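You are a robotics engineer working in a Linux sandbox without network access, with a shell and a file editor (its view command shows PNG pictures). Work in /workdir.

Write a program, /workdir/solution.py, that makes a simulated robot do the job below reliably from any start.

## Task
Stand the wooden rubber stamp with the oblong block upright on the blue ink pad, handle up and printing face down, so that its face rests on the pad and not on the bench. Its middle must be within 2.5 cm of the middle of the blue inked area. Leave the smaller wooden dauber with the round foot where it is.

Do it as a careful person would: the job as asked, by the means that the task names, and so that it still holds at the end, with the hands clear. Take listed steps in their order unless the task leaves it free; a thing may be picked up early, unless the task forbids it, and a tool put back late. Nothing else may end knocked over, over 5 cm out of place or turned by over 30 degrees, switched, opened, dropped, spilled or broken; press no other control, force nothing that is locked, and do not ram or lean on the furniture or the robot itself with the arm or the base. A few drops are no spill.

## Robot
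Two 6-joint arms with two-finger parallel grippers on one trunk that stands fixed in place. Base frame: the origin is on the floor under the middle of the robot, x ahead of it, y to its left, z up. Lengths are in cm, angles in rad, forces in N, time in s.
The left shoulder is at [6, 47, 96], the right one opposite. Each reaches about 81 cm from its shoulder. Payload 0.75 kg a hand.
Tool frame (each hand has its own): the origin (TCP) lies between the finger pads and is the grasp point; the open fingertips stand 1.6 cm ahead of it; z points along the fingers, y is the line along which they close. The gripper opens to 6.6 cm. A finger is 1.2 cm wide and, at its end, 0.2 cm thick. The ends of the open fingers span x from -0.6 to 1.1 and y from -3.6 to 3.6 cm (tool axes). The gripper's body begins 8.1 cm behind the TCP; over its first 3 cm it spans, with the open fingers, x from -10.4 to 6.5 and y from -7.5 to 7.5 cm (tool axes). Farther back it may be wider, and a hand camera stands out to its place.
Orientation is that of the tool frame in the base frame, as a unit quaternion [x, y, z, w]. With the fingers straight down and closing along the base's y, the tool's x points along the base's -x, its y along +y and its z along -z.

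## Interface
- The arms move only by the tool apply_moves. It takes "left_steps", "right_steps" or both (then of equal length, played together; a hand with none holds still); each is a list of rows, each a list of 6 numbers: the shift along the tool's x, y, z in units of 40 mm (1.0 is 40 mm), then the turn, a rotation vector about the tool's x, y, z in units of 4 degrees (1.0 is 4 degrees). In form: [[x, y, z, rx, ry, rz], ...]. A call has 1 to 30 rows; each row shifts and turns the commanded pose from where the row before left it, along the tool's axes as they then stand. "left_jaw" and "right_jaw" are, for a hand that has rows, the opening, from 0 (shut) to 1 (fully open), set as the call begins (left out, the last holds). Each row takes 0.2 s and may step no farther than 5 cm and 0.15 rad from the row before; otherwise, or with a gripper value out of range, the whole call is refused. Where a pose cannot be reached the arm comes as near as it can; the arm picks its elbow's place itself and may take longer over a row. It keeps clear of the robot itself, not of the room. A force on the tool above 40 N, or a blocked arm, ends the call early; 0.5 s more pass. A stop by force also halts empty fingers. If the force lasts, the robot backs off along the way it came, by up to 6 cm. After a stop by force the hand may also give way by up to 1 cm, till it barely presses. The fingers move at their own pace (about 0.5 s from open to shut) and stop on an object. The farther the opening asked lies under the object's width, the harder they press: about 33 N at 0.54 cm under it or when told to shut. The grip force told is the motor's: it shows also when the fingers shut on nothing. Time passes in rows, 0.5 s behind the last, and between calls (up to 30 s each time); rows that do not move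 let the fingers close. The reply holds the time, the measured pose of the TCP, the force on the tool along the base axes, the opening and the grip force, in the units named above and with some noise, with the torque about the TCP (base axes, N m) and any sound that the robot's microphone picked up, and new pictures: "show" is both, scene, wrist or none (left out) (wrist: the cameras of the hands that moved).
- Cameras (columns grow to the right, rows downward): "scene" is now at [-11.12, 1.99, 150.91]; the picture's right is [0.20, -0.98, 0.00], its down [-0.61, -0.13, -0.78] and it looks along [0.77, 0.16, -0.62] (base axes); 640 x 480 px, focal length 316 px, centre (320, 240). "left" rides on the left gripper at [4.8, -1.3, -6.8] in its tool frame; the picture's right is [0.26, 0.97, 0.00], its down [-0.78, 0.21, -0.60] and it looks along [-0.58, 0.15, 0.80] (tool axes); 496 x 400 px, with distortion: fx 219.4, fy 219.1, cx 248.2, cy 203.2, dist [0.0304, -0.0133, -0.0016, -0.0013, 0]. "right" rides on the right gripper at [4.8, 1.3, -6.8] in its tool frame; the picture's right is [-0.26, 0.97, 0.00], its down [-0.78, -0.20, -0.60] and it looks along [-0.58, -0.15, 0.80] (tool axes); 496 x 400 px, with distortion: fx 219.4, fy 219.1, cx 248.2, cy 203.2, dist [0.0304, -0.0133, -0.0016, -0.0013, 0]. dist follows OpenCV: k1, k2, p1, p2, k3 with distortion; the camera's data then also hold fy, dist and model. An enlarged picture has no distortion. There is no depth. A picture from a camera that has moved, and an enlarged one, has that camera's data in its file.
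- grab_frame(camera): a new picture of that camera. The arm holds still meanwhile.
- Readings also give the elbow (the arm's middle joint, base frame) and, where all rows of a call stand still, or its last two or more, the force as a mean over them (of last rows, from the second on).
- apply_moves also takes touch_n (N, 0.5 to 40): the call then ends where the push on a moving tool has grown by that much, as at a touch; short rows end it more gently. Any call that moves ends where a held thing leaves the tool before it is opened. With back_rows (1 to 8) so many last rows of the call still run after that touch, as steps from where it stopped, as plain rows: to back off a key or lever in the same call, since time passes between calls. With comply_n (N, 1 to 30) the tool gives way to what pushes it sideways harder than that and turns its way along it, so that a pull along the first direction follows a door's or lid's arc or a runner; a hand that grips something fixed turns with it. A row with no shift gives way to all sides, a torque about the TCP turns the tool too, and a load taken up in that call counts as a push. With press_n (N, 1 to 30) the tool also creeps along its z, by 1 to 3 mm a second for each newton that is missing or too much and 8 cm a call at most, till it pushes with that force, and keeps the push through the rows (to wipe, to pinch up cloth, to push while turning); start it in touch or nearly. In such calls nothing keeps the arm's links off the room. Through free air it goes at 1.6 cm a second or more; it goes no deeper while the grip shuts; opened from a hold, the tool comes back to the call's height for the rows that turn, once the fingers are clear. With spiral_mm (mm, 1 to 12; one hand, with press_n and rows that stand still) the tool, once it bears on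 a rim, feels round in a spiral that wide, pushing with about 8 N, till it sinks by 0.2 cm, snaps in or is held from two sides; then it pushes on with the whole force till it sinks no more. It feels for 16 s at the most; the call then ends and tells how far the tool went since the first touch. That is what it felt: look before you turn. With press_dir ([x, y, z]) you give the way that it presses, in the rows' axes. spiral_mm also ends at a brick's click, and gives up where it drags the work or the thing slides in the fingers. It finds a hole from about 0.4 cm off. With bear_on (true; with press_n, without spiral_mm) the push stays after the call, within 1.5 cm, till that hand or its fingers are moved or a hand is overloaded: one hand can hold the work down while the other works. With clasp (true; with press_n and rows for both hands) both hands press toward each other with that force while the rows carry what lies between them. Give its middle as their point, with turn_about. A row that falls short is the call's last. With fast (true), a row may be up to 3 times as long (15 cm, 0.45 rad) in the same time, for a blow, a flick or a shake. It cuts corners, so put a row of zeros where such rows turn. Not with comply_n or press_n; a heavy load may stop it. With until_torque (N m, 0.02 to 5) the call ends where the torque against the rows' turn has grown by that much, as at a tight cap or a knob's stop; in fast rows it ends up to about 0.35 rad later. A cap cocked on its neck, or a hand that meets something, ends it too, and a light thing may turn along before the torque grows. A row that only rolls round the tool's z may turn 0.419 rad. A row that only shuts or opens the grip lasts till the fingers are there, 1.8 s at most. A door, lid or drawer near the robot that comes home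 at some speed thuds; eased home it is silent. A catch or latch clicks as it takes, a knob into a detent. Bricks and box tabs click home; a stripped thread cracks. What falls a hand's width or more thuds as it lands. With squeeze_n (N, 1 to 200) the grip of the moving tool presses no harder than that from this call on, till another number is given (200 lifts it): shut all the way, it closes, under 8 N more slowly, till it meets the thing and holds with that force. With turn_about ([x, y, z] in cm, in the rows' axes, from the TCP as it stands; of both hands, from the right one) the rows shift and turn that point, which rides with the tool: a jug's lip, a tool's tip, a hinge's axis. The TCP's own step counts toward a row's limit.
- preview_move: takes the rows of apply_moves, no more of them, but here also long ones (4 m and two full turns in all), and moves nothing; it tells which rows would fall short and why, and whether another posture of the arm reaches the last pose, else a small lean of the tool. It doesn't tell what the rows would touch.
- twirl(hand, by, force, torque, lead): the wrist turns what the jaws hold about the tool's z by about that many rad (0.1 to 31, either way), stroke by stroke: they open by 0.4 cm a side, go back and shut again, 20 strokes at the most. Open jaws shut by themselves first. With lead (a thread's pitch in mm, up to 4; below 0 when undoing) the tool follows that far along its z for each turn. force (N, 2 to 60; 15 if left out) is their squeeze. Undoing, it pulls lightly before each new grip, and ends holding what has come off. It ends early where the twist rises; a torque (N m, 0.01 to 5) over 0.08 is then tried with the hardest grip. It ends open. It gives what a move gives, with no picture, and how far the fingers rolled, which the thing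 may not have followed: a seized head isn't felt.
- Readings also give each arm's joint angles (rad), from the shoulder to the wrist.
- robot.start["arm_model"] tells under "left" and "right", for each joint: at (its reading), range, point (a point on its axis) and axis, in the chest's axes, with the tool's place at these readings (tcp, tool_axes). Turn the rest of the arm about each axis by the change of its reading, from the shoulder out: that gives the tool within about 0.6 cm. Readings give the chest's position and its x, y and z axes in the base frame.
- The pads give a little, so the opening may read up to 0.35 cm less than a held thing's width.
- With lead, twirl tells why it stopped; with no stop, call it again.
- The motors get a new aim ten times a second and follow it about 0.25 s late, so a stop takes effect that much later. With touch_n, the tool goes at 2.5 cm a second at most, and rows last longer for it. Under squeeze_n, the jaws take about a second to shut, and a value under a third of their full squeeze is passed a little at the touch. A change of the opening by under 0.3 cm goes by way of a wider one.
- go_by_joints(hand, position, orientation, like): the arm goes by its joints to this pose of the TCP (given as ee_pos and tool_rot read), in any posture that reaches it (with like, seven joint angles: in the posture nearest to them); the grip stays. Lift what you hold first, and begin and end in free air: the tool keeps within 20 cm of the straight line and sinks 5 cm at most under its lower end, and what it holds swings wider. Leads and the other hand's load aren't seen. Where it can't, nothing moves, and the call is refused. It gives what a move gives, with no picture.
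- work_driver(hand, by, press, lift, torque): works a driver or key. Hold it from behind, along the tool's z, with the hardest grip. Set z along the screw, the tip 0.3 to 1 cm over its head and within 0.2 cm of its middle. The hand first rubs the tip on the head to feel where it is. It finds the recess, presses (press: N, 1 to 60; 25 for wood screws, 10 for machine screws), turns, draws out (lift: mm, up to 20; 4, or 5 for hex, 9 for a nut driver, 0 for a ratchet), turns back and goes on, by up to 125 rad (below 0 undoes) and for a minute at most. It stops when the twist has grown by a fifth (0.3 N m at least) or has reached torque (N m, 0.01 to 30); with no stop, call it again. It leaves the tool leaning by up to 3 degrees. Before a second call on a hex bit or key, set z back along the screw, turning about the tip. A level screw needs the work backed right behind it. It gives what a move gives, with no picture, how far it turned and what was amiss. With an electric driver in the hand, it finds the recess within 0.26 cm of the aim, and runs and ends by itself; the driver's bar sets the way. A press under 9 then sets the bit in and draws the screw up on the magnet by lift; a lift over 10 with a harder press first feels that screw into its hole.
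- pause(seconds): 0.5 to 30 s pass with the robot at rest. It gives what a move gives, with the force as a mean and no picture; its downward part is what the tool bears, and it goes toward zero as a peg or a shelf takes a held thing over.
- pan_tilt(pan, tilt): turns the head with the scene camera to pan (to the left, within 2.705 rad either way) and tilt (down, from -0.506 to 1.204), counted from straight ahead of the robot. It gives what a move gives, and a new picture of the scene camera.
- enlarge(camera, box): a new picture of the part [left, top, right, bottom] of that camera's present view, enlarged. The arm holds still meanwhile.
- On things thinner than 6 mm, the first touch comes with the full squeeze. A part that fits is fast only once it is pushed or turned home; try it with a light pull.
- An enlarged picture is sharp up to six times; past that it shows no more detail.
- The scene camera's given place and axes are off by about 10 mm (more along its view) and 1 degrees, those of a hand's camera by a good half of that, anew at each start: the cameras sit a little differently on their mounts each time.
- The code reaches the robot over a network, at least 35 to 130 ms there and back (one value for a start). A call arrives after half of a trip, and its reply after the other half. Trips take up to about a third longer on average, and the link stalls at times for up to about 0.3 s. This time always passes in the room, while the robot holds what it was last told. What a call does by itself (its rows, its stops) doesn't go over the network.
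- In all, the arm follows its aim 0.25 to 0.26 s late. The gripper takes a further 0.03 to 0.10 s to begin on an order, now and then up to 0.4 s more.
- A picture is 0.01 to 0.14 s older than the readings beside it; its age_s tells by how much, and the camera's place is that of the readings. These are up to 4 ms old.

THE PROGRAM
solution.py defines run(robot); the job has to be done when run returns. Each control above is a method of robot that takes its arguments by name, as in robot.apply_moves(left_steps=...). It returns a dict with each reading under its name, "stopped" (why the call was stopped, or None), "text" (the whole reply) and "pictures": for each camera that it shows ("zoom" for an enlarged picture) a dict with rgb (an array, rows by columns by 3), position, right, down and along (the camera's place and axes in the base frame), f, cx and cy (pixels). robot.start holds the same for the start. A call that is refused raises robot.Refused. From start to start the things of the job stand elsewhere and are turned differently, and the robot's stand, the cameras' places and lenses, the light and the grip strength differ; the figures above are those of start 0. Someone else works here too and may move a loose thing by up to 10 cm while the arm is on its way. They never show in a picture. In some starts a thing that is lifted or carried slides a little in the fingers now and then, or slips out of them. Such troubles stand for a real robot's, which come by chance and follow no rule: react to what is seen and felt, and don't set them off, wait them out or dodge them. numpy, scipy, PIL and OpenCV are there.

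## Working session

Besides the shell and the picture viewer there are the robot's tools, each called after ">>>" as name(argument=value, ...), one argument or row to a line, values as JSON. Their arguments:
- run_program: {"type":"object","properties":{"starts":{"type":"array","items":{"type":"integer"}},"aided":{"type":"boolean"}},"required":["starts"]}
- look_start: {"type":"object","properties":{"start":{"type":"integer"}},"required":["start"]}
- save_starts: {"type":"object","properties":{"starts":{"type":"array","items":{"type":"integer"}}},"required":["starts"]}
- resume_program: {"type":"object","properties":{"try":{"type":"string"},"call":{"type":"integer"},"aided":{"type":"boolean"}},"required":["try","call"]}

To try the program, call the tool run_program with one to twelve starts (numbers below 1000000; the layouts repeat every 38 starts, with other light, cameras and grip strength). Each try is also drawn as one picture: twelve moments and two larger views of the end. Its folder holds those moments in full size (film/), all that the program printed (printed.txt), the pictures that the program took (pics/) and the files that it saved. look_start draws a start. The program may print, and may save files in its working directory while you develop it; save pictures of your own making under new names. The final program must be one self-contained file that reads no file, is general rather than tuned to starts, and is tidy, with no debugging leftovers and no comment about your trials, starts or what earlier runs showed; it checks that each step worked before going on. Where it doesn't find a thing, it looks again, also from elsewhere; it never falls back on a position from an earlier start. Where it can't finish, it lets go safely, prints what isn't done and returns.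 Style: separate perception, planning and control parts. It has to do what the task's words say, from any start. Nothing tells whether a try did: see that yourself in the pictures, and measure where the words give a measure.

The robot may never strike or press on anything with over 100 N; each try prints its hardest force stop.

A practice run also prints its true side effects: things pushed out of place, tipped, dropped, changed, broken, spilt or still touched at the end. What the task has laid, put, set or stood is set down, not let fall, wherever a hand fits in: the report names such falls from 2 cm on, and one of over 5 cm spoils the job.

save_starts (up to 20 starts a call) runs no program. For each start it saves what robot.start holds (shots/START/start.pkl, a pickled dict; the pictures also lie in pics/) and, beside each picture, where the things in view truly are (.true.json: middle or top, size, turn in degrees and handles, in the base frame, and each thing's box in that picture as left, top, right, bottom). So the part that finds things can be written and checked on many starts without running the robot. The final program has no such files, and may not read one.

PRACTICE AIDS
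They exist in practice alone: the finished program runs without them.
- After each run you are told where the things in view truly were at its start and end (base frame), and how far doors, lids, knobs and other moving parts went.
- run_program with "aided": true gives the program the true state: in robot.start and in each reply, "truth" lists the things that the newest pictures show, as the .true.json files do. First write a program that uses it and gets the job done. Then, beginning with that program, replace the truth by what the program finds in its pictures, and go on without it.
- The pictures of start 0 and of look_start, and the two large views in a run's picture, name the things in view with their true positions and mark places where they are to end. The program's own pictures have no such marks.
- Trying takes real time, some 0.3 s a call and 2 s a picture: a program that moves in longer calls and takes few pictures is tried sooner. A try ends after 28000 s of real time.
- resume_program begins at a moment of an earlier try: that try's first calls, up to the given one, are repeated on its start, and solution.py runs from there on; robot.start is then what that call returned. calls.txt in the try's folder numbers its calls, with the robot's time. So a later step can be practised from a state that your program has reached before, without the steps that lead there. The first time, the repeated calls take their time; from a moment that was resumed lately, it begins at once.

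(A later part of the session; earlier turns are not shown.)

View /workdir/tmp/m513.png

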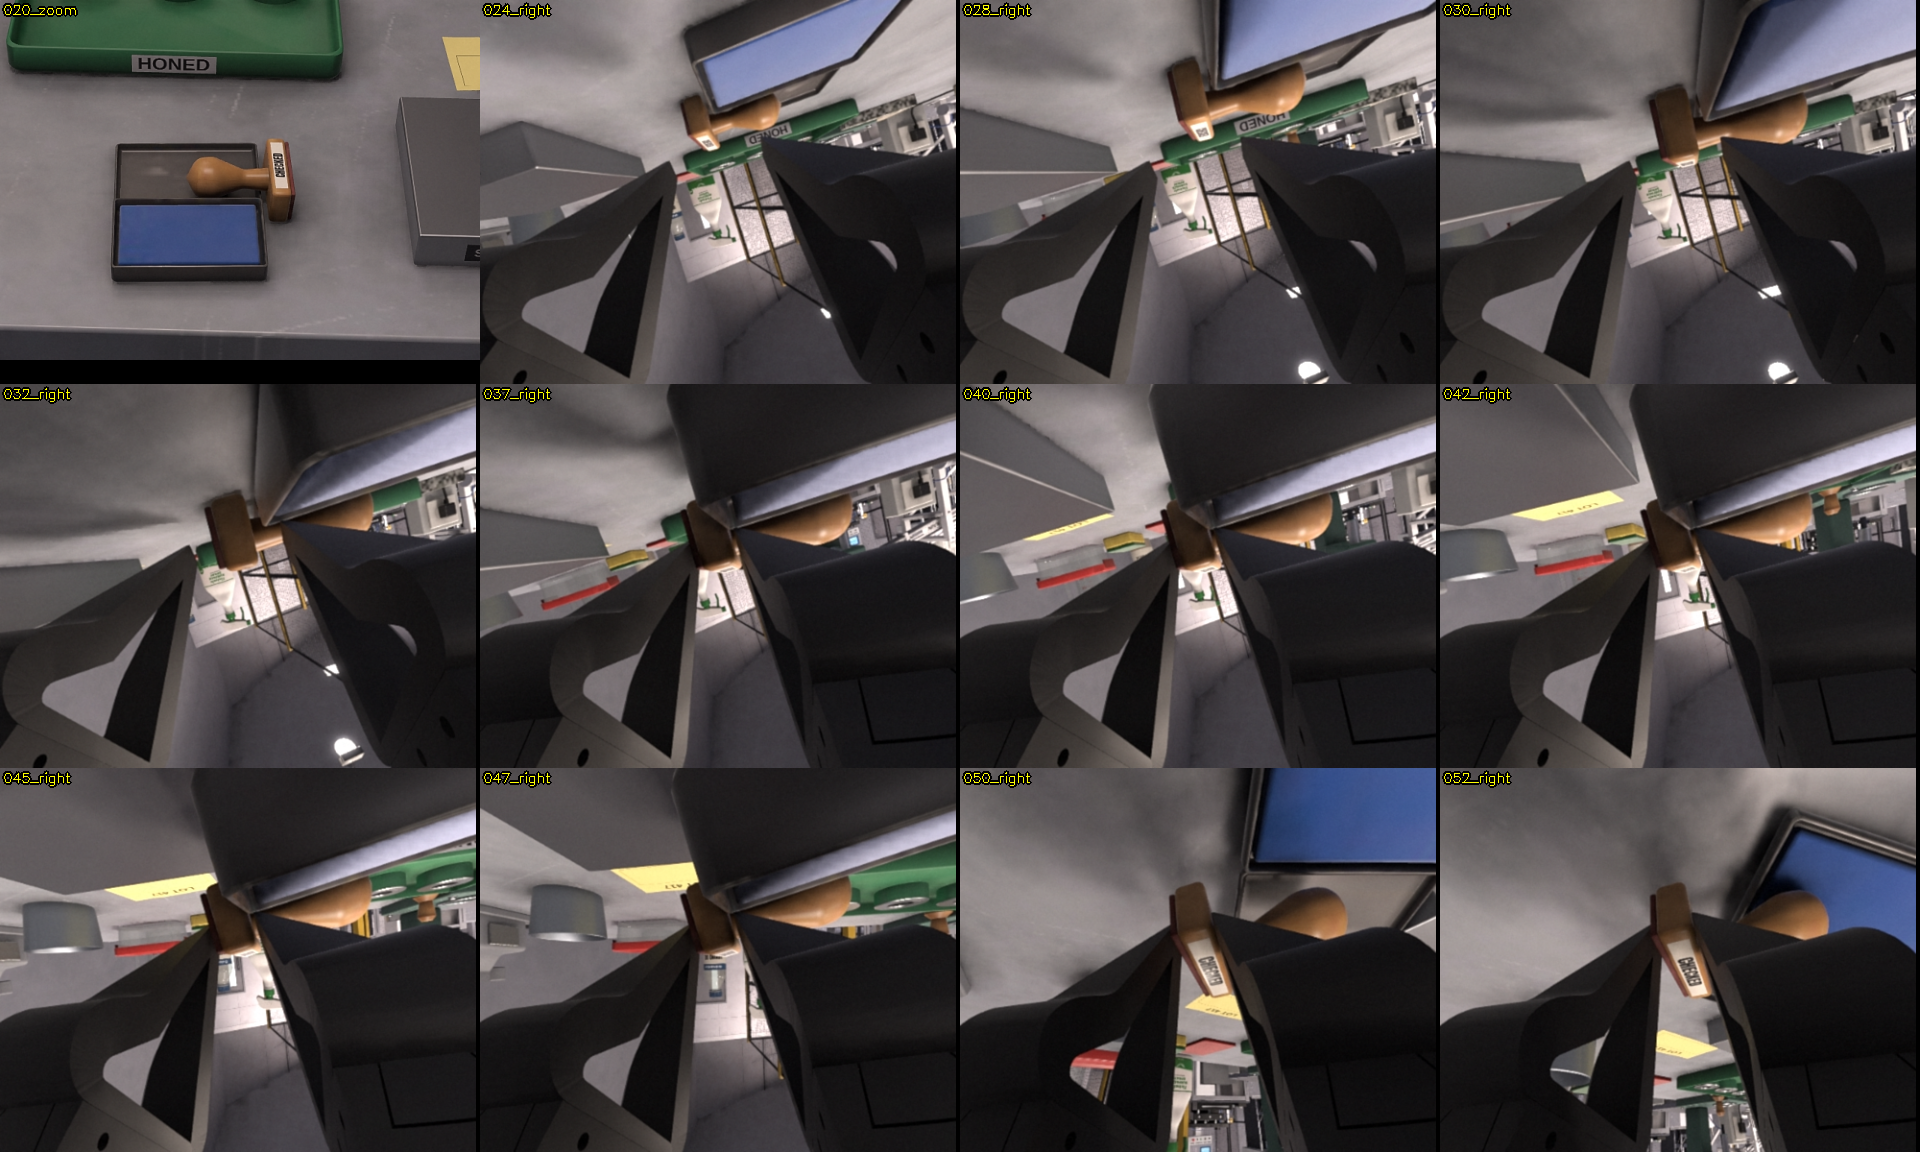

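```bash
cd /workdir && cat src/1_geometry.py src/2_perception.py | head -c 29000
```

```text
"""Stand the rubber stamp upright on the blue ink pad.

Perception fits outline models of the stamp, the ink and the fingers to the pictures.
Planning picks the cheapest chain of pick-and-place legs that the arms can reach.
Control carries out one leg by sight; then the bench is looked at anew.
Lengths are in cm, angles in rad, poses are 4 x 4 matrices.
"""
import re
from contextlib import suppress
from dataclasses import dataclass
from itertools import product

import cv2
import numpy as np
from numpy.linalg import inv, norm
from scipy import ndimage
from scipy.optimize import least_squares
from scipy.spatial.transform import Rotation

# ======================================================================================
# Geometry and the shapes of things
# ======================================================================================

X, Y, Z = np.eye(3)
DEG = np.pi / 180
SIDES = {"left": 1, "right": -1}


def turn(rotvec):
    return Rotation.from_rotvec(rotvec).as_matrix()


def rotvec_of(rotation):
    return Rotation.from_matrix(rotation).as_rotvec()


def pose(rotation=np.eye(3), position=(0, 0, 0)):
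    out = np.eye(4)
    out[:3, :3], out[:3, 3] = rotation, position
    return out


def shifted(frame, shift):
    return pose(frame[:3, :3], frame[:3, 3] + shift)


def nudged(frame, shift, rotvec, pivot):
    """The frame turned about the pivot and then shifted."""
    rotation = turn(rotvec)
    return pose(rotation, pivot - rotation @ pivot + shift) @ frame


def twist(first, second):
    """Angle between the orientations of two frames."""
    return norm(rotvec_of(first[:3, :3] @ second[:3, :3].T))


def between(start, end, share):
    rotvec = rotvec_of(end[:3, :3] @ start[:3, :3].T)
    return nudged(start, (end[:3, 3] - start[:3, 3]) * share, rotvec * share, start[:3, 3])


def waypoints(start, end, step, swing):
    """Poses on the straight way to the end, at most a step and a swing apart."""
    count = int(max(norm(end[:3, 3] - start[:3, 3]) / step, twist(start, end) / swing)) + 1
    return [between(start, end, (k + 1) / count) for k in range(count)]


def placed(frame, points):
    return np.asarray(points) @ frame[:3, :3].T + frame[:3, 3]


def heading(vector):
    return np.arctan2(vector[1], vector[0])


def lean(frame):
    """Angle between the frame's z and the vertical."""
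    return np.arccos(np.clip(frame[2, 2], -1, 1))


def hand_rotation(azimuth, dip):
    """Fingers toward the azimuth and dipping down, jaws level, hand camera underneath."""
    return turn(Z * azimuth) @ turn(Y * (np.pi / 2 + dip))


def box(xs, ys, zs):
    return np.array([[x, y, z] for x in xs for y in ys for z in zs], float)


def lathed(profile):
    angles = np.arange(24) * np.pi / 12
    return np.array([[r * np.cos(a), r * np.sin(a), z] for z, r in profile for a in angles])


def rounded_slab(length, width, corner, levels):
    """Points of a slab with round corners; levels are pairs of height and inset."""
    return np.array([[sx * (length / 2 - corner + (corner - inset) * np.cos(a)),
                      sy * (width / 2 - corner + (corner - inset) * np.sin(a)), z]
                     for z, inset in levels for sx in (-1, 1) for sy in (-1, 1)
                     for a in np.linspace(0, np.pi / 2, 4)])


@dataclass
class Shape:
    """Convex parts of one colour, with patches (points, outward normal) of another; labels may be missing."""
    parts: list
    patches: tuple = ()
    labels: tuple = ()

    @property
    def points(self):
        return np.vstack(self.parts)


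# Stamp frame: origin in the middle of the printing face, x along the block, z up the handle.
KNOB = np.array([0, 0, 6.2])
KNOB_RADIUS = 1.6
BLOCK_HALF = np.array([3.1, 1.6, 0.825])
STAMP_MIDDLE = np.array([0, 0, 3.9])
RUBBER = box((-2.88, 2.88), (-1.3, 1.3), (0, 0.32))
BLOCK = rounded_slab(6.2, 3.2, 0.35, [(0.32, 0.15), (0.47, 0), (1.5, 0), (1.65, 0.15)])
NECK = lathed([(1.65, 0.89), (3.55, 0.72)])
HEAD = lathed([(3.55, 0.72), (5.5, 1.48), (6.1, 1.59), (6.8, 1.5), (7.4, 0.88), (7.8, 0.02)])
LABEL = box((-2.5, 2.5), (1.6,), (0.5, 1.45))
STAMP = Shape([BLOCK, NECK, HEAD], patches=((RUBBER, -Z),), labels=((LABEL, Y), (LABEL * (1, -1, 1), -Y)))
STAMP_POINTS = np.vstack([RUBBER, STAMP.points])
UPRIGHT = np.eye(3)
ON_SIDE = turn(X * -89.5 * DEG)
ON_END = turn(X * -109 * DEG) @ turn(Z * np.pi / 2)

# Pad frame: origin in the middle of the ink's surface, x along it, y toward the open lid.
INK_HALF = np.array([5.0, 3.1])
INK = Shape([rounded_slab(*2 * INK_HALF, 0.2, [(0, 0)])])
CASE_HALF = np.array([5.5, 3.6])
INK_HEIGHT, RIM_HEIGHT, LID_HEIGHT = 1.4, 1.6, 0.45
CASE = box(*np.outer(CASE_HALF, (-1, 1)), (-INK_HEIGHT, RIM_HEIGHT - INK_HEIGHT))
LID_SHADE = np.array([0.645, 0.62, 0.592])
ROUGH_BENCH_HEIGHT = 85.0
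CLUTTER_HEIGHT = 3.3

FULL_OPENING = 6.6


def finger_parts(opening, whole=False):
    """Convex parts of both fingers in the tool frame: their ends, or all of them."""
    tip = box((-0.28, 0.72), (0, 0.16), (1.6,))
    waist = box((-1.3, 1.36), (0.27, 1.38), (-1.4,))
    knuckle = box((-2.0, 1.8), (0.4, 2.1), (-3.2,))
    root = box((-2.7, 3.0), (0.4, 2.4), (-4.3, -5.5))
    pairs = [(tip, waist), (waist, knuckle), (knuckle, root)] if whole else [(tip, waist)]
    return [(np.vstack(pair) + Y * opening / 2) * (1, sign, 1) for sign in (-1, 1) for pair in pairs]


def between_pads(point):
    """Whether a point in the tool frame lies well inside the outline of the finger pads."""
    behind_tips = 1.6 - point[2]
    return behind_tips > 0.5 and abs(point[0] - 0.18) < 0.1 + 0.27 * behind_tips and abs(point[1]) < 0.7


def body_points(side):
    """Outermost points of the gripper's rail, bracket and camera in the tool frame."""
    lens = -1.4 * SIDES[side] + np.array([-1.0, 1.0])
    return np.vstack([box((-3.3, 2.2), np.linspace(-7.5, 7.5, 7), (-7.2,)),
                      box((3.0,), np.linspace(-7.5, 7.5, 5), (-9.5,)),
                      box((-10.2,), (-2.2, 2.2), (-8.6,)), box((-11.0,), (-2.2, 2.2), (-11.0,)),
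                      box((6.5,), lens, (-7.8,)), box((5.6,), lens, (-6.6,))])


# ======================================================================================
# Perception
# ======================================================================================

def disk(radius):
    return cv2.getStructuringElement(cv2.MORPH_ELLIPSE, (2 * int(radius) + 1,) * 2)


def grown(mask, radius):
    return cv2.dilate(mask.astype(np.uint8), disk(radius)) > 0


def shrunk(mask, radius):
    return ~grown(~mask, radius)


def blobs(mask, least=1):
    """The connected regions of a mask with at least so many pixels, largest first."""
    _, labels, stats, _ = cv2.connectedComponentsWithStats(mask.astype(np.uint8))
    areas = stats[1:, cv2.CC_STAT_AREA]
    return [labels == k + 1 for k in np.argsort(-areas) if areas[k] >= least]


def centroid(mask):
    return np.argwhere(mask).mean(axis=0)[::-1]


def border(mask):
    contours, _ = cv2.findContours(mask.astype(np.uint8), cv2.RETR_LIST, cv2.CHAIN_APPROX_NONE)
    return np.vstack([c[:, 0] for c in contours]) if contours else np.zeros((0, 2), int)


def camera_pose(picture):
    axes = np.array([picture["right"], picture["down"], picture["along"]]).T
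    return pose(turn(rotvec_of(axes)), picture["position"])


def side_by_side(left, right):
    """One picture from two enlarged halves, evenly exposed across the seam."""
    gain = np.median((left["rgb"][:, -2:] + 1.0) / (right["rgb"][:, :2] + 1.0), axis=(0, 1))
    return {**left, "rgb": np.hstack([left["rgb"], right["rgb"] * gain])}


class Lens:
    """The pinhole geometry of a picture, taken from a pose."""

    def __init__(self, picture, frame):
        self.frame = frame
        self.size = np.array(picture["rgb"].shape[1::-1])
        self.focal = np.array([picture["f"], picture.get("fy", picture["f"])])
        self.centre = np.array([picture["cx"], picture["cy"]]) - 0.5

    def depth(self, point):
        return (point - self.frame[:3, 3]) @ self.frame[:3, 2]

    def pixels_per_cm(self, point):
        return self.focal[0] / max(self.depth(point), 1.0)

    def project(self, points):
        local = (points - self.frame[:3, 3]) @ self.frame[:3, :3]
        return local[..., :2] / np.maximum(local[..., 2:], 0.5) * self.focal + self.centre

    def ray(self, pixel):
        return self.frame[:3, :3] @ np.append((pixel - self.centre) / self.focal, 1)

    def on_level(self, pixel, height):
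        ray = self.ray(pixel)
        return self.frame[:3, 3] + ray * (height - self.frame[2, 3]) / min(ray[2], -1e-3)


class View(Lens):
    """A picture, freed of distortion and colour cast, with the pixels known to be hidden."""

    def __init__(self, picture, frame, cast=None):
        super().__init__(picture, frame)
        image = np.asarray(picture["rgb"], np.float32)
        if picture.get("dist") is not None:
            matrix = np.vstack([np.c_[np.diag(self.focal), self.centre], Z])
            maps = cv2.initUndistortRectifyMap(matrix, np.array(picture["dist"], float), None, matrix,
                                               tuple(map(int, self.size)), cv2.CV_32FC1)
            image = cv2.remap(image, *maps, cv2.INTER_LINEAR, borderMode=cv2.BORDER_REPLICATE)
        self.image = cv2.GaussianBlur(image, (0, 0), 0.9)
        self.cast = self._colour_cast() if cast is None else cast
        self.image /= self.cast
        self.hidden = np.zeros(image.shape[:2], bool)

    def _colour_cast(self):
        """The colour of the brighter half of the picture, which is taken to be grey."""
        grey = self.image.mean(axis=2)
        bright = grey >= max(np.median(grey), 1)
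        return np.median(self.image[bright] / grey[bright][:, None], axis=0)

    def wood(self):
        """Bare wood, with its glints filled in."""
        red, green, blue = np.log(self.image + 6).transpose(2, 0, 1)
        warmth = red - blue
        excess = self.image[..., 0] - self.image[..., 2]
        mask = (warmth > 0.27) & (excess > 3) & (red - green > 0.31 * warmth) & (red - green < 0.7 * warmth)
        mask &= warmth > 0.55 * cv2.dilate(cv2.blur(warmth, (5, 5)), disk(7))
        mask &= shrunk(mask, 2) | (excess > 0.35 * cv2.dilate(excess, disk(3)))
        mask = shrunk(grown(mask, 1), 1)
        for hole in blobs(ndimage.binary_fill_holes(mask) & ~mask):
            mask |= hole & (np.percentile(warmth[hole], 30) > 0.25)
        return grown(shrunk(mask, 1), 1) & ~self.hidden

    def ink(self):
        red, green, blue = np.log(self.image + 6).transpose(2, 0, 1)
        excess = self.image[..., 2] - self.image[..., 0]
        mask = (blue - red > 0.35) & (blue - green > 0.2) & (excess > 0.45 * cv2.dilate(excess, disk(3)))
        return grown(shrunk(mask & ~self.hidden, 1), 1)

    def cover(self, parts, frame):
        """The pixels that convex parts cover when they stand at the frame."""
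        mask = np.zeros(self.hidden.shape, np.uint8)
        for part in parts:
            corners = np.round(self.project(placed(frame, part)) * 8).astype(np.int32)
            cv2.fillConvexPoly(mask, cv2.convexHull(corners), 1, shift=3)
        return mask > 0

    def hide(self, parts, frame, margin):
        scale = self.pixels_per_cm(frame[:3, 3])
        self.hidden |= grown(self.cover(parts, frame), min(margin * scale + 1, 30))

    def visible(self, points):
        pixels = np.rint(self.project(points)).astype(int)
        inside = np.clip(pixels, 0, self.size - 1)
        return (pixels == inside).all(axis=1) & ~self.hidden[inside[:, 1], inside[:, 0]]

    def outline(self, mask):
        """Border pixels of the mask that are the thing's own edge."""
        usable = ~grown(self.hidden, 3)
        usable[:3] = usable[-3:] = usable[:, :3] = usable[:, -3:] = False
        pixels = border(mask)
        pixels = pixels[usable[pixels[:, 1], pixels[:, 0]]]
        return pixels[::max(1, len(pixels) // 200)].astype(float)

    def facing(self, patches, frame):
        eye = placed(inv(frame), self.frame[:3, 3])
        return [points for points, normal in patches if ((eye - points) @ normal).max() > 0]

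    def gaps(self, shape, frame, pixels):
        """Signed distances of border pixels from the outline of the shape at the frame."""
        def outside(part):
            corners = self.project(placed(frame, part))
            hull = corners[cv2.convexHull(corners.astype(np.float32), returnPoints=False)[:, 0]]
            edges = np.roll(hull, -1, axis=0) - hull
            normals = edges[:, ::-1] * (1, -1) / (norm(edges, axis=1)[:, None] + 1e-9)
            return (pixels @ normals.T - (normals * hull).sum(axis=1)).max(axis=1)

        holes = [-outside(patch) for patch in self.facing(shape.patches + shape.labels, frame)]
        return np.max([np.min([outside(part) for part in shape.parts], axis=0), *holes], axis=0) + 0.5

    def silhouette(self, shape, frame):
        """The pixels that should show the shape's colour or a label."""
        return self.cover(shape.parts, frame) & ~self.cover(self.facing(shape.patches, frame), frame) & ~self.hidden

    def match(self, shape, frame, mask):
        """Overlap (0 to 1) between the mask and what should be seen of the shape."""
        plain = self.silhouette(shape, frame)
        labelled = plain & ~self.cover(self.facing(shape.labels, frame), frame)
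        return max((model & mask).sum() / max((model | mask).sum(), 1) for model in (plain, labelled))


@dataclass
class Sighting:
    frame: np.ndarray
    match: float


def best(sightings):
    return max(sightings, key=lambda s: s.match, default=Sighting(np.eye(4), 0.0))


def fit_outline(view, shape, pixels, guess, spread, pivot, start=None, softness=(0.4, 0.05)):
    """The pose at which the shape's outline runs through the pixels.

    The spread tells how far it may plausibly shift and turn (about the pivot) from the guess.
    """
    change = np.zeros(6) if start is None else np.r_[start, 0, 0, 0]
    for soft in softness:
        scale = max(soft * view.pixels_per_cm(guess[:3, 3]), 1.0)

        def residuals(x):
            gaps = view.gaps(shape, nudged(guess, x[:3], x[3:], pivot), pixels) / scale
            robust = np.sign(gaps) * np.sqrt(np.log1p(gaps ** 2) * 60 / len(pixels))
            return np.r_[robust, x / spread]

        def jacobian(x):
            here = residuals(x)
            return np.array([residuals(x + step) - here for step in np.eye(6) * 1e-4]).T / 1e-4

        change = least_squares(residuals, change, jacobian, method="lm", x_scale=[1, 1, 1, 0.2, 0.2, 0.2],
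                               ftol=1e-4, max_nfev=40).x
    return nudged(guess, change[:3], change[3:], pivot)


def fit_mask(view, shape, mask, guess, spread, **options):
    pixels = view.outline(mask)
    if len(pixels) < 25:
        return Sighting(guess, 0.0)
    options.setdefault("pivot", placed(guess, shape.points.mean(axis=0)))
    frame = fit_outline(view, shape, pixels, guess, np.array(spread), **options)
    return Sighting(frame, view.match(shape, frame, mask))


def resting(rotation, spot, height):
    """The stamp so turned, with its middle over the spot and its lowest point at the height."""
    position = np.append(spot[:2] - (rotation @ STAMP_MIDDLE)[:2], height - (STAMP_POINTS @ rotation[2]).min())
    return pose(rotation, position)


def lying_yaw(stamp):
    return heading(stamp[:3, 2]) - np.pi / 2


def nearest_rest(stamp):
    """The way of resting on a flat top that is nearest to the stamp's pose, and its yaw."""
    if lean(stamp) < 40 * DEG:
        return UPRIGHT, heading(stamp[:3, 0])
    return (ON_END if abs(stamp[2, 0]) > 0.8 else ON_SIDE), lying_yaw(stamp)


def settling(stamp):
    """The turn (a rotation vector) that would bring the stamp to rest on a flat top."""
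    rest, yaw = nearest_rest(stamp)
    return rotvec_of(turn(Z * yaw) @ rest @ stamp[:3, :3].T)


def right_way_round(stamp):
    """The stamp looks the same after half a turn about its handle; this gives the pose nearer to its rest."""
    return min((stamp, stamp @ pose(turn(Z * np.pi))), key=lambda frame: norm(settling(frame)))


def pad_relief(pad, points, margin=0.0):
    """Height of the ink pad over the bench under each point."""
    local = (points[..., :2] - pad[:2, 3]) @ pad[:2, :2]

    def within(half, offset=0.0):
        return (np.abs(local - (0, offset)) < half).all(axis=-1)

    return np.select([within(INK_HALF + 0.2 - margin), within(CASE_HALF + margin),
                      within(CASE_HALF + margin, 2 * CASE_HALF[1])], [INK_HEIGHT, RIM_HEIGHT, LID_HEIGHT])


def candidate_spots(view, mask, height, least, most):
    """Where on the near bench the mask has regions of a fitting size (cm^2), largest first."""
    spots = []
    for blob in blobs(grown(mask, 1), 25):
        spot = view.on_level(centroid(blob), height)
        if least < blob.sum() / view.pixels_per_cm(spot) ** 2 < most and 30 < spot[0] < 88 and abs(spot[1]) < 70:
            spots.append(spot)
    return spots[:3]


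def region_near(view, mask, spot, join):
    """The region of the mask around the spot; pieces up to join cm apart belong together."""
    scale = view.pixels_per_cm(spot)
    regions = [blob & mask for blob in blobs(grown(mask, join * scale / 2))]
    regions = [region for region in regions if region.sum() > 2 * scale ** 2]
    return min(regions, key=lambda region: norm(centroid(region) - view.project(spot)), default=None)


def slid_onto(view, shape, guess, mask, height):
    """The guess, slid along the bench till its silhouette is centred on the mask."""
    model = view.silhouette(shape, guess)
    if model.any():
        guess = shifted(guess, view.on_level(centroid(mask), height) - view.on_level(centroid(model), height))
    return Sighting(guess, view.match(shape, guess, mask))


def locate_pad(view, spot):
    """The pose of the ink near the spot; its apparent size tells the height of the bench."""
    for blob in blobs(grown(view.wood(), 0.5 * view.pixels_per_cm(spot)), 1500):
        view.hidden |= ndimage.binary_fill_holes(blob)
    mask = region_near(view, view.ink(), spot, join=4.0)
    if mask is None:
        return best([])
    guesses = [slid_onto(view, INK, pose(turn(Z * yaw), spot), mask, spot[2])
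               for yaw in np.arange(0, 180, 15) * DEG]
    guesses.sort(key=lambda guess: -guess.match)
    seen = best(fit_mask(view, INK, mask, guess.frame, (3, 3, 2, 0.01, 0.01, 0.3)) for guess in guesses[:3])
    lid = [box((-4.5, 4.5), (4.5, 10.0), (-1.0,))]

    def unlike_dark_grey(frame):
        pixels = view.image[view.cover(lid, frame) & ~view.hidden]
        off = np.log((pixels + 1) / (np.percentile(view.image[..., 1], 80) * LID_SHADE + 1))
        return np.mean(np.abs(off.mean(axis=1)) + 6 * np.ptp(off, axis=1)) if len(pixels) else np.inf

    ways = [pose(turn(Z * (heading(seen.frame[:3, 0]) + flip)), seen.frame[:3, 3]) for flip in (0, np.pi)]
    return Sighting(min(ways, key=unlike_dark_grey), seen.match)


def locate_stamp(view, spot, pad):
    """The pose of the stamp near the spot, however it rests on the bench or the pad."""
    mask = region_near(view, view.wood(), spot, join=0.6)
    if mask is None:
        return best([])
    height = pad[2, 3] - INK_HEIGHT + float(pad_relief(pad, spot))
    fits = []
    for rest, span, tries in ((ON_SIDE, 360, 3), (turn(X * 15 * DEG) @ ON_SIDE, 360, 2),
                              (ON_END, 360, 2), (UPRIGHT, 180, 3)):
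        guesses = [slid_onto(view, STAMP, resting(turn(Z * yaw) @ rest, spot, height), mask, height + 2)
                   for yaw in np.arange(0, span, 15) * DEG]
        guesses.sort(key=lambda guess: -guess.match)
        fits += [fit_mask(view, STAMP, mask, guess.frame, (3, 3, 0.6, 0.15, 0.15, 0.4)) for guess in guesses[:tries]]
    fits = [Sighting(right_way_round(fit.frame), fit.match) for fit in fits]
    seen = max(fits, key=lambda fit: fit.match - np.interp(norm(settling(fit.frame)) / DEG, (6, 14), (0, 0.05)))
    return Sighting(grounded(seen.frame, view.frame[:3, 3], pad), seen.match)


def grounded(stamp, eye, pad):
    """The stamp, slid along the line of sight till it rests on the bench or the pad."""
    middle = placed(stamp, STAMP_MIDDLE)
    propped = nearest_rest(stamp)[0] is not UPRIGHT and pad_relief(pad, placed(stamp, STAMP_POINTS), -0.5).any()
    if norm(settling(stamp)) < 8 * DEG and not propped:
        stamp = nudged(stamp, 0, settling(stamp), middle)
    ray = (middle - eye) / norm(middle - eye)
    slides = np.arange(-10, 10, 0.05)
    points = placed(stamp, STAMP_POINTS) + slides[:, None, None] * ray
    air = (points[..., 2] - pad_relief(pad, points, -0.2)).min(axis=1) - (pad[2, 3] - INK_HEIGHT)
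    return shifted(stamp, slides[np.argmin(np.abs(air) + 0.15 * np.abs(slides))] * ray)


def track(view, shape, mask, guess, shift, swing, **options):
    """The pose of a thing that is expected at the guess, give or take a shift and a swing."""
    middle = placed(guess, shape.points.mean(axis=0))
    scale = view.pixels_per_cm(middle)
    model = view.silhouette(shape, guess)
    nearby = ndimage.distance_transform_edt(~model) < (0.5 + shift) * scale
    stout = grown(shrunk(mask | view.hidden, 3) & mask, 6)
    regions = [blob for blob in blobs(mask & stout, 0.1 * scale ** 2) if (blob & nearby).any()]
    if not regions or not model.any():
        return Sighting(guess, 0.0)
    mask = np.any(regions, axis=0)
    offset = (view.ray(centroid(mask)) - view.ray(centroid(model))) * view.depth(middle)
    spread = (shift,) * 3 + (swing,) * 3
    return best(fit_mask(view, shape, mask, guess, spread, start=start, **options) for start in (0 * offset, offset))


def ink_in_view(view, pad):
    """The share of the ink that the view would show of a pad at this pose."""
    grid = box(np.linspace(-1, 1, 7), np.linspace(-1, 1, 5), (0,)) * (*INK_HALF, 0)
    return view.visible(placed(pad, grid)).mean()


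def hide_case(view, pad, stamp):
    """Mask the pad's case if it stands between the camera and a part of the stamp."""
    eye = view.frame[:3, 3]
    rays = placed(inv(pad), eye + (placed(stamp, STAMP.points) - eye) * np.linspace(0, 0.9, 30)[:, None, None])
    if ((np.abs(rays[..., :2]) < CASE_HALF).all(axis=-1) & (rays[..., 2] < 0)).any():
        view.hide([CASE], pad, 0.15)


def track_held(view, held, pinch):
    """The stamp's pose in the tool frame; it may have slid, or swung about the pinched point.

    The round knob can hide nearly all of the block, so a turn is believed only if it fits clearly better.
    """
    mask, pivot = view.wood(), placed(held, pinch)
    seen = Sighting(held, 0.0)
    for swing, angles in ((0.004, (0,)), (0.15, (0,)), (0.25, (-75, -50, -25, 25, 50, 75))):
        if seen.match < (0.97 if len(angles) == 1 else 0.9):
            other = best(track(view, STAMP, mask, nudged(held, 0, Y * angle * DEG, pivot), 0.7, swing, pivot=pivot)
                         for angle in angles)
            seen = other if other.match > seen.match + 0.015 else seen
    return seen


def calibrate_mount(views):
    """A hand camera's true pose in the tool frame, from the open fingers; None if unclear.

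    The views are given in the tool frame. What is dark in all of them is finger.
    """
    view = views[0]
    grey = np.max([v.image.mean(axis=2) for v in views], axis=0)
    dark = np.percentile(grey[130:280], 75) / 3
    high, low = cv2.dilate(grey, disk(3)), cv2.erode(grey, disk(3))
    mask = (grey < dark) | ((low < dark) & (grey < (high + low) / 2))
    mask[:100] = mask[320:] = False
    fingers = sorted(blobs(mask, 2000)[:2], key=lambda blob: centroid(blob)[0])
    if len(fingers) < 2:
        return None
    ends = []
    for finger, sign in zip(fingers, (-1, 1)):
        pixels = border(finger).astype(np.float32)
        tip, root = view.project(np.array([[0, sign * 3.3, 1.6], [0, sign * 4.0, -1.0]]))
        pixels = pixels[norm(pixels - pixels[np.argmax(pixels @ (tip - root))], axis=1) < 60]
        hull = cv2.convexHull(pixels)
        ends += [p for p in pixels[::2] if cv2.pointPolygonTest(hull, tuple(map(float, p)), True) < 3]
    shape, ends = Shape(finger_parts(FULL_OPENING)), np.array(ends, float)
    seen = fit_outline(view, shape, ends, np.eye(4), np.repeat([0.6, 0.008], 3), view.frame[:3, 3],
                       softness=(0.6, 0.12, 0.03))
    clear = len(ends) > 80 and np.percentile(np.abs(view.gaps(shape, seen, ends)), 75) < 0.7
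    return inv(seen) @ view.frame if clear else None


class BenchMap:
    """What stands on the bench, as a grid of heights, and where its top is bare."""
    CELL = 0.25
    CORNER = np.array([30.0, -62.0])
    CELLS = (260, 500)

    def __init__(self, view, pad, stamp):
        self.level = pad[2, 3] - INK_HEIGHT
        flat = np.moveaxis(np.indices(self.CELLS), 0, -1) * self.CELL + self.CORNER
        grid = np.dstack([flat, np.full(self.CELLS, self.level)])
        pixels = view.project(grid).astype(np.float32)

        def from_above(image):
            return cv2.remap(image.astype(np.float32), pixels, None, cv2.INTER_LINEAR)

        in_view = from_above(np.ones(view.hidden.shape)) > 0.99
        known = view.cover([CASE, CASE + 2 * CASE_HALF[1] * Y], pad) | view.cover([STAMP_POINTS], stamp)
        known = grown(from_above(known) > 0.5, 4)
        bare, top = self._bare_top(np.log(from_above(view.image) + 10), in_view)
        clutter = self._clutter(top & in_view & ~bare & ~known)
        relief = np.maximum(pad_relief(pad, grid, 0.5), CLUTTER_HEIGHT * grown(clutter, 2))
        self.heights = (self.level + relief).astype(np.float32)
        self.wide_heights = cv2.dilate(self.heights, disk(8))
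        self.room = ndimage.distance_transform_edt(top & in_view & (relief == 0)) * self.CELL
        self.inland = ndimage.distance_transform_edt(top) * self.CELL

    def _bare_top(self, colour, in_view):
        """The cells that have the bench's own colour, and those behind its front edge."""
        smooth = cv2.morphologyEx(colour, cv2.MORPH_GRADIENT, disk(1)).max(axis=2) < 0.12
        plain = blobs(shrunk(smooth & in_view, 4))
        rows, columns = np.indices(self.CELLS)
        u, v = rows / self.CELLS[0], columns / self.CELLS[1]
        terms = np.dstack([np.ones(self.CELLS), u, v, v * v])
        bare = plain[0]
        for used, tolerance in ((terms[..., :1], 0.3), (terms[..., :3], 0.22), (terms, 0.16)):
            off = colour - used @ np.linalg.lstsq(used[bare], colour[bare], rcond=None)[0]
            alike = (np.abs(off.mean(axis=2)) < tolerance) & (np.ptp(off, axis=2) < 0.12) & in_view
            bare = np.any([plain[0]] + [p for p in plain[1:4] if p.sum() > 6000 and alike[p].mean() > 0.5], axis=0)
        across = np.flatnonzero(bare.any(axis=0))
        first = bare.argmax(axis=0)[across] - 5
        along_edge = first < np.percentile(first, 20) + 10
        top = rows >= np.polyval(np.polyfit(across[along_edge], first[along_edge], 1), columns)
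        return alike & top, top

    def _clutter(self, foreign):
        """Footprints of other things. A top may look like the bench, so none is shallower than wide."""
        clutter = np.zeros(self.CELLS, bool)
        for blob in blobs(grown(shrunk(foreign, 3), 3), 200):
            front = np.flatnonzero(blob.any(axis=1))[0]
            face = blob[front:front + 14].any(axis=0)
            clutter |= blob
            clutter[front:front + face.sum(), face] |= face.sum() * self.CELL < 35
        return clutter

    def on_top(self, stamp, eye):
        """The stamp, slid up the line of sight if it rests flat and would be inside another thing."""
        middle = placed(stamp, STAMP_MIDDLE)
        inside = self.at(self.heights, middle) > self.level + CLUTTER_HEIGHT - 0.1
        if inside and norm(settling(stamp)) < 13 * DEG:
            return shifted(stamp, (eye - middle) / (eye - middle)[2] * CLUTTER_HEIGHT)
        return stamp

    def at(self, layer, points):
        cells = np.rint((points[..., :2] - self.CORNER) / self.CELL).astype(int)
        cells = np.clip(cells, 0, np.array(self.CELLS) - 1)
        return layer[cells[..., 0], cells[..., 1]]


def overhang(pad, stamp):
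    """How far the printing face reaches beyond the ink."""
    return (np.abs(placed(inv(pad) @ stamp, RUBBER)[:, :2]) - INK_HALF).max()


@dataclass
class Scene:
    pad: np.ndarray
    stamp: np.ndarray
    bench: BenchMap

    @property
    def offset(self):
        """How far the stamp's middle is from the middle of the ink."""
        return norm(placed(self.stamp, STAMP_MIDDLE)[:2] - self.pad[:2, 3])

    @property
    def standing(self):
        return lean(self.stamp) < 12 * DEG and self.offset < 2.1

    @property
    def done(self):
        return self.standing and self.offset < 1.7 and overhang(self.pad, self.stamp) < 0.4
```

```bash
cd /workdir && cat src/1_geometry.py src/2_perception.py | tail -c +29001
```

```text
(no output)
```

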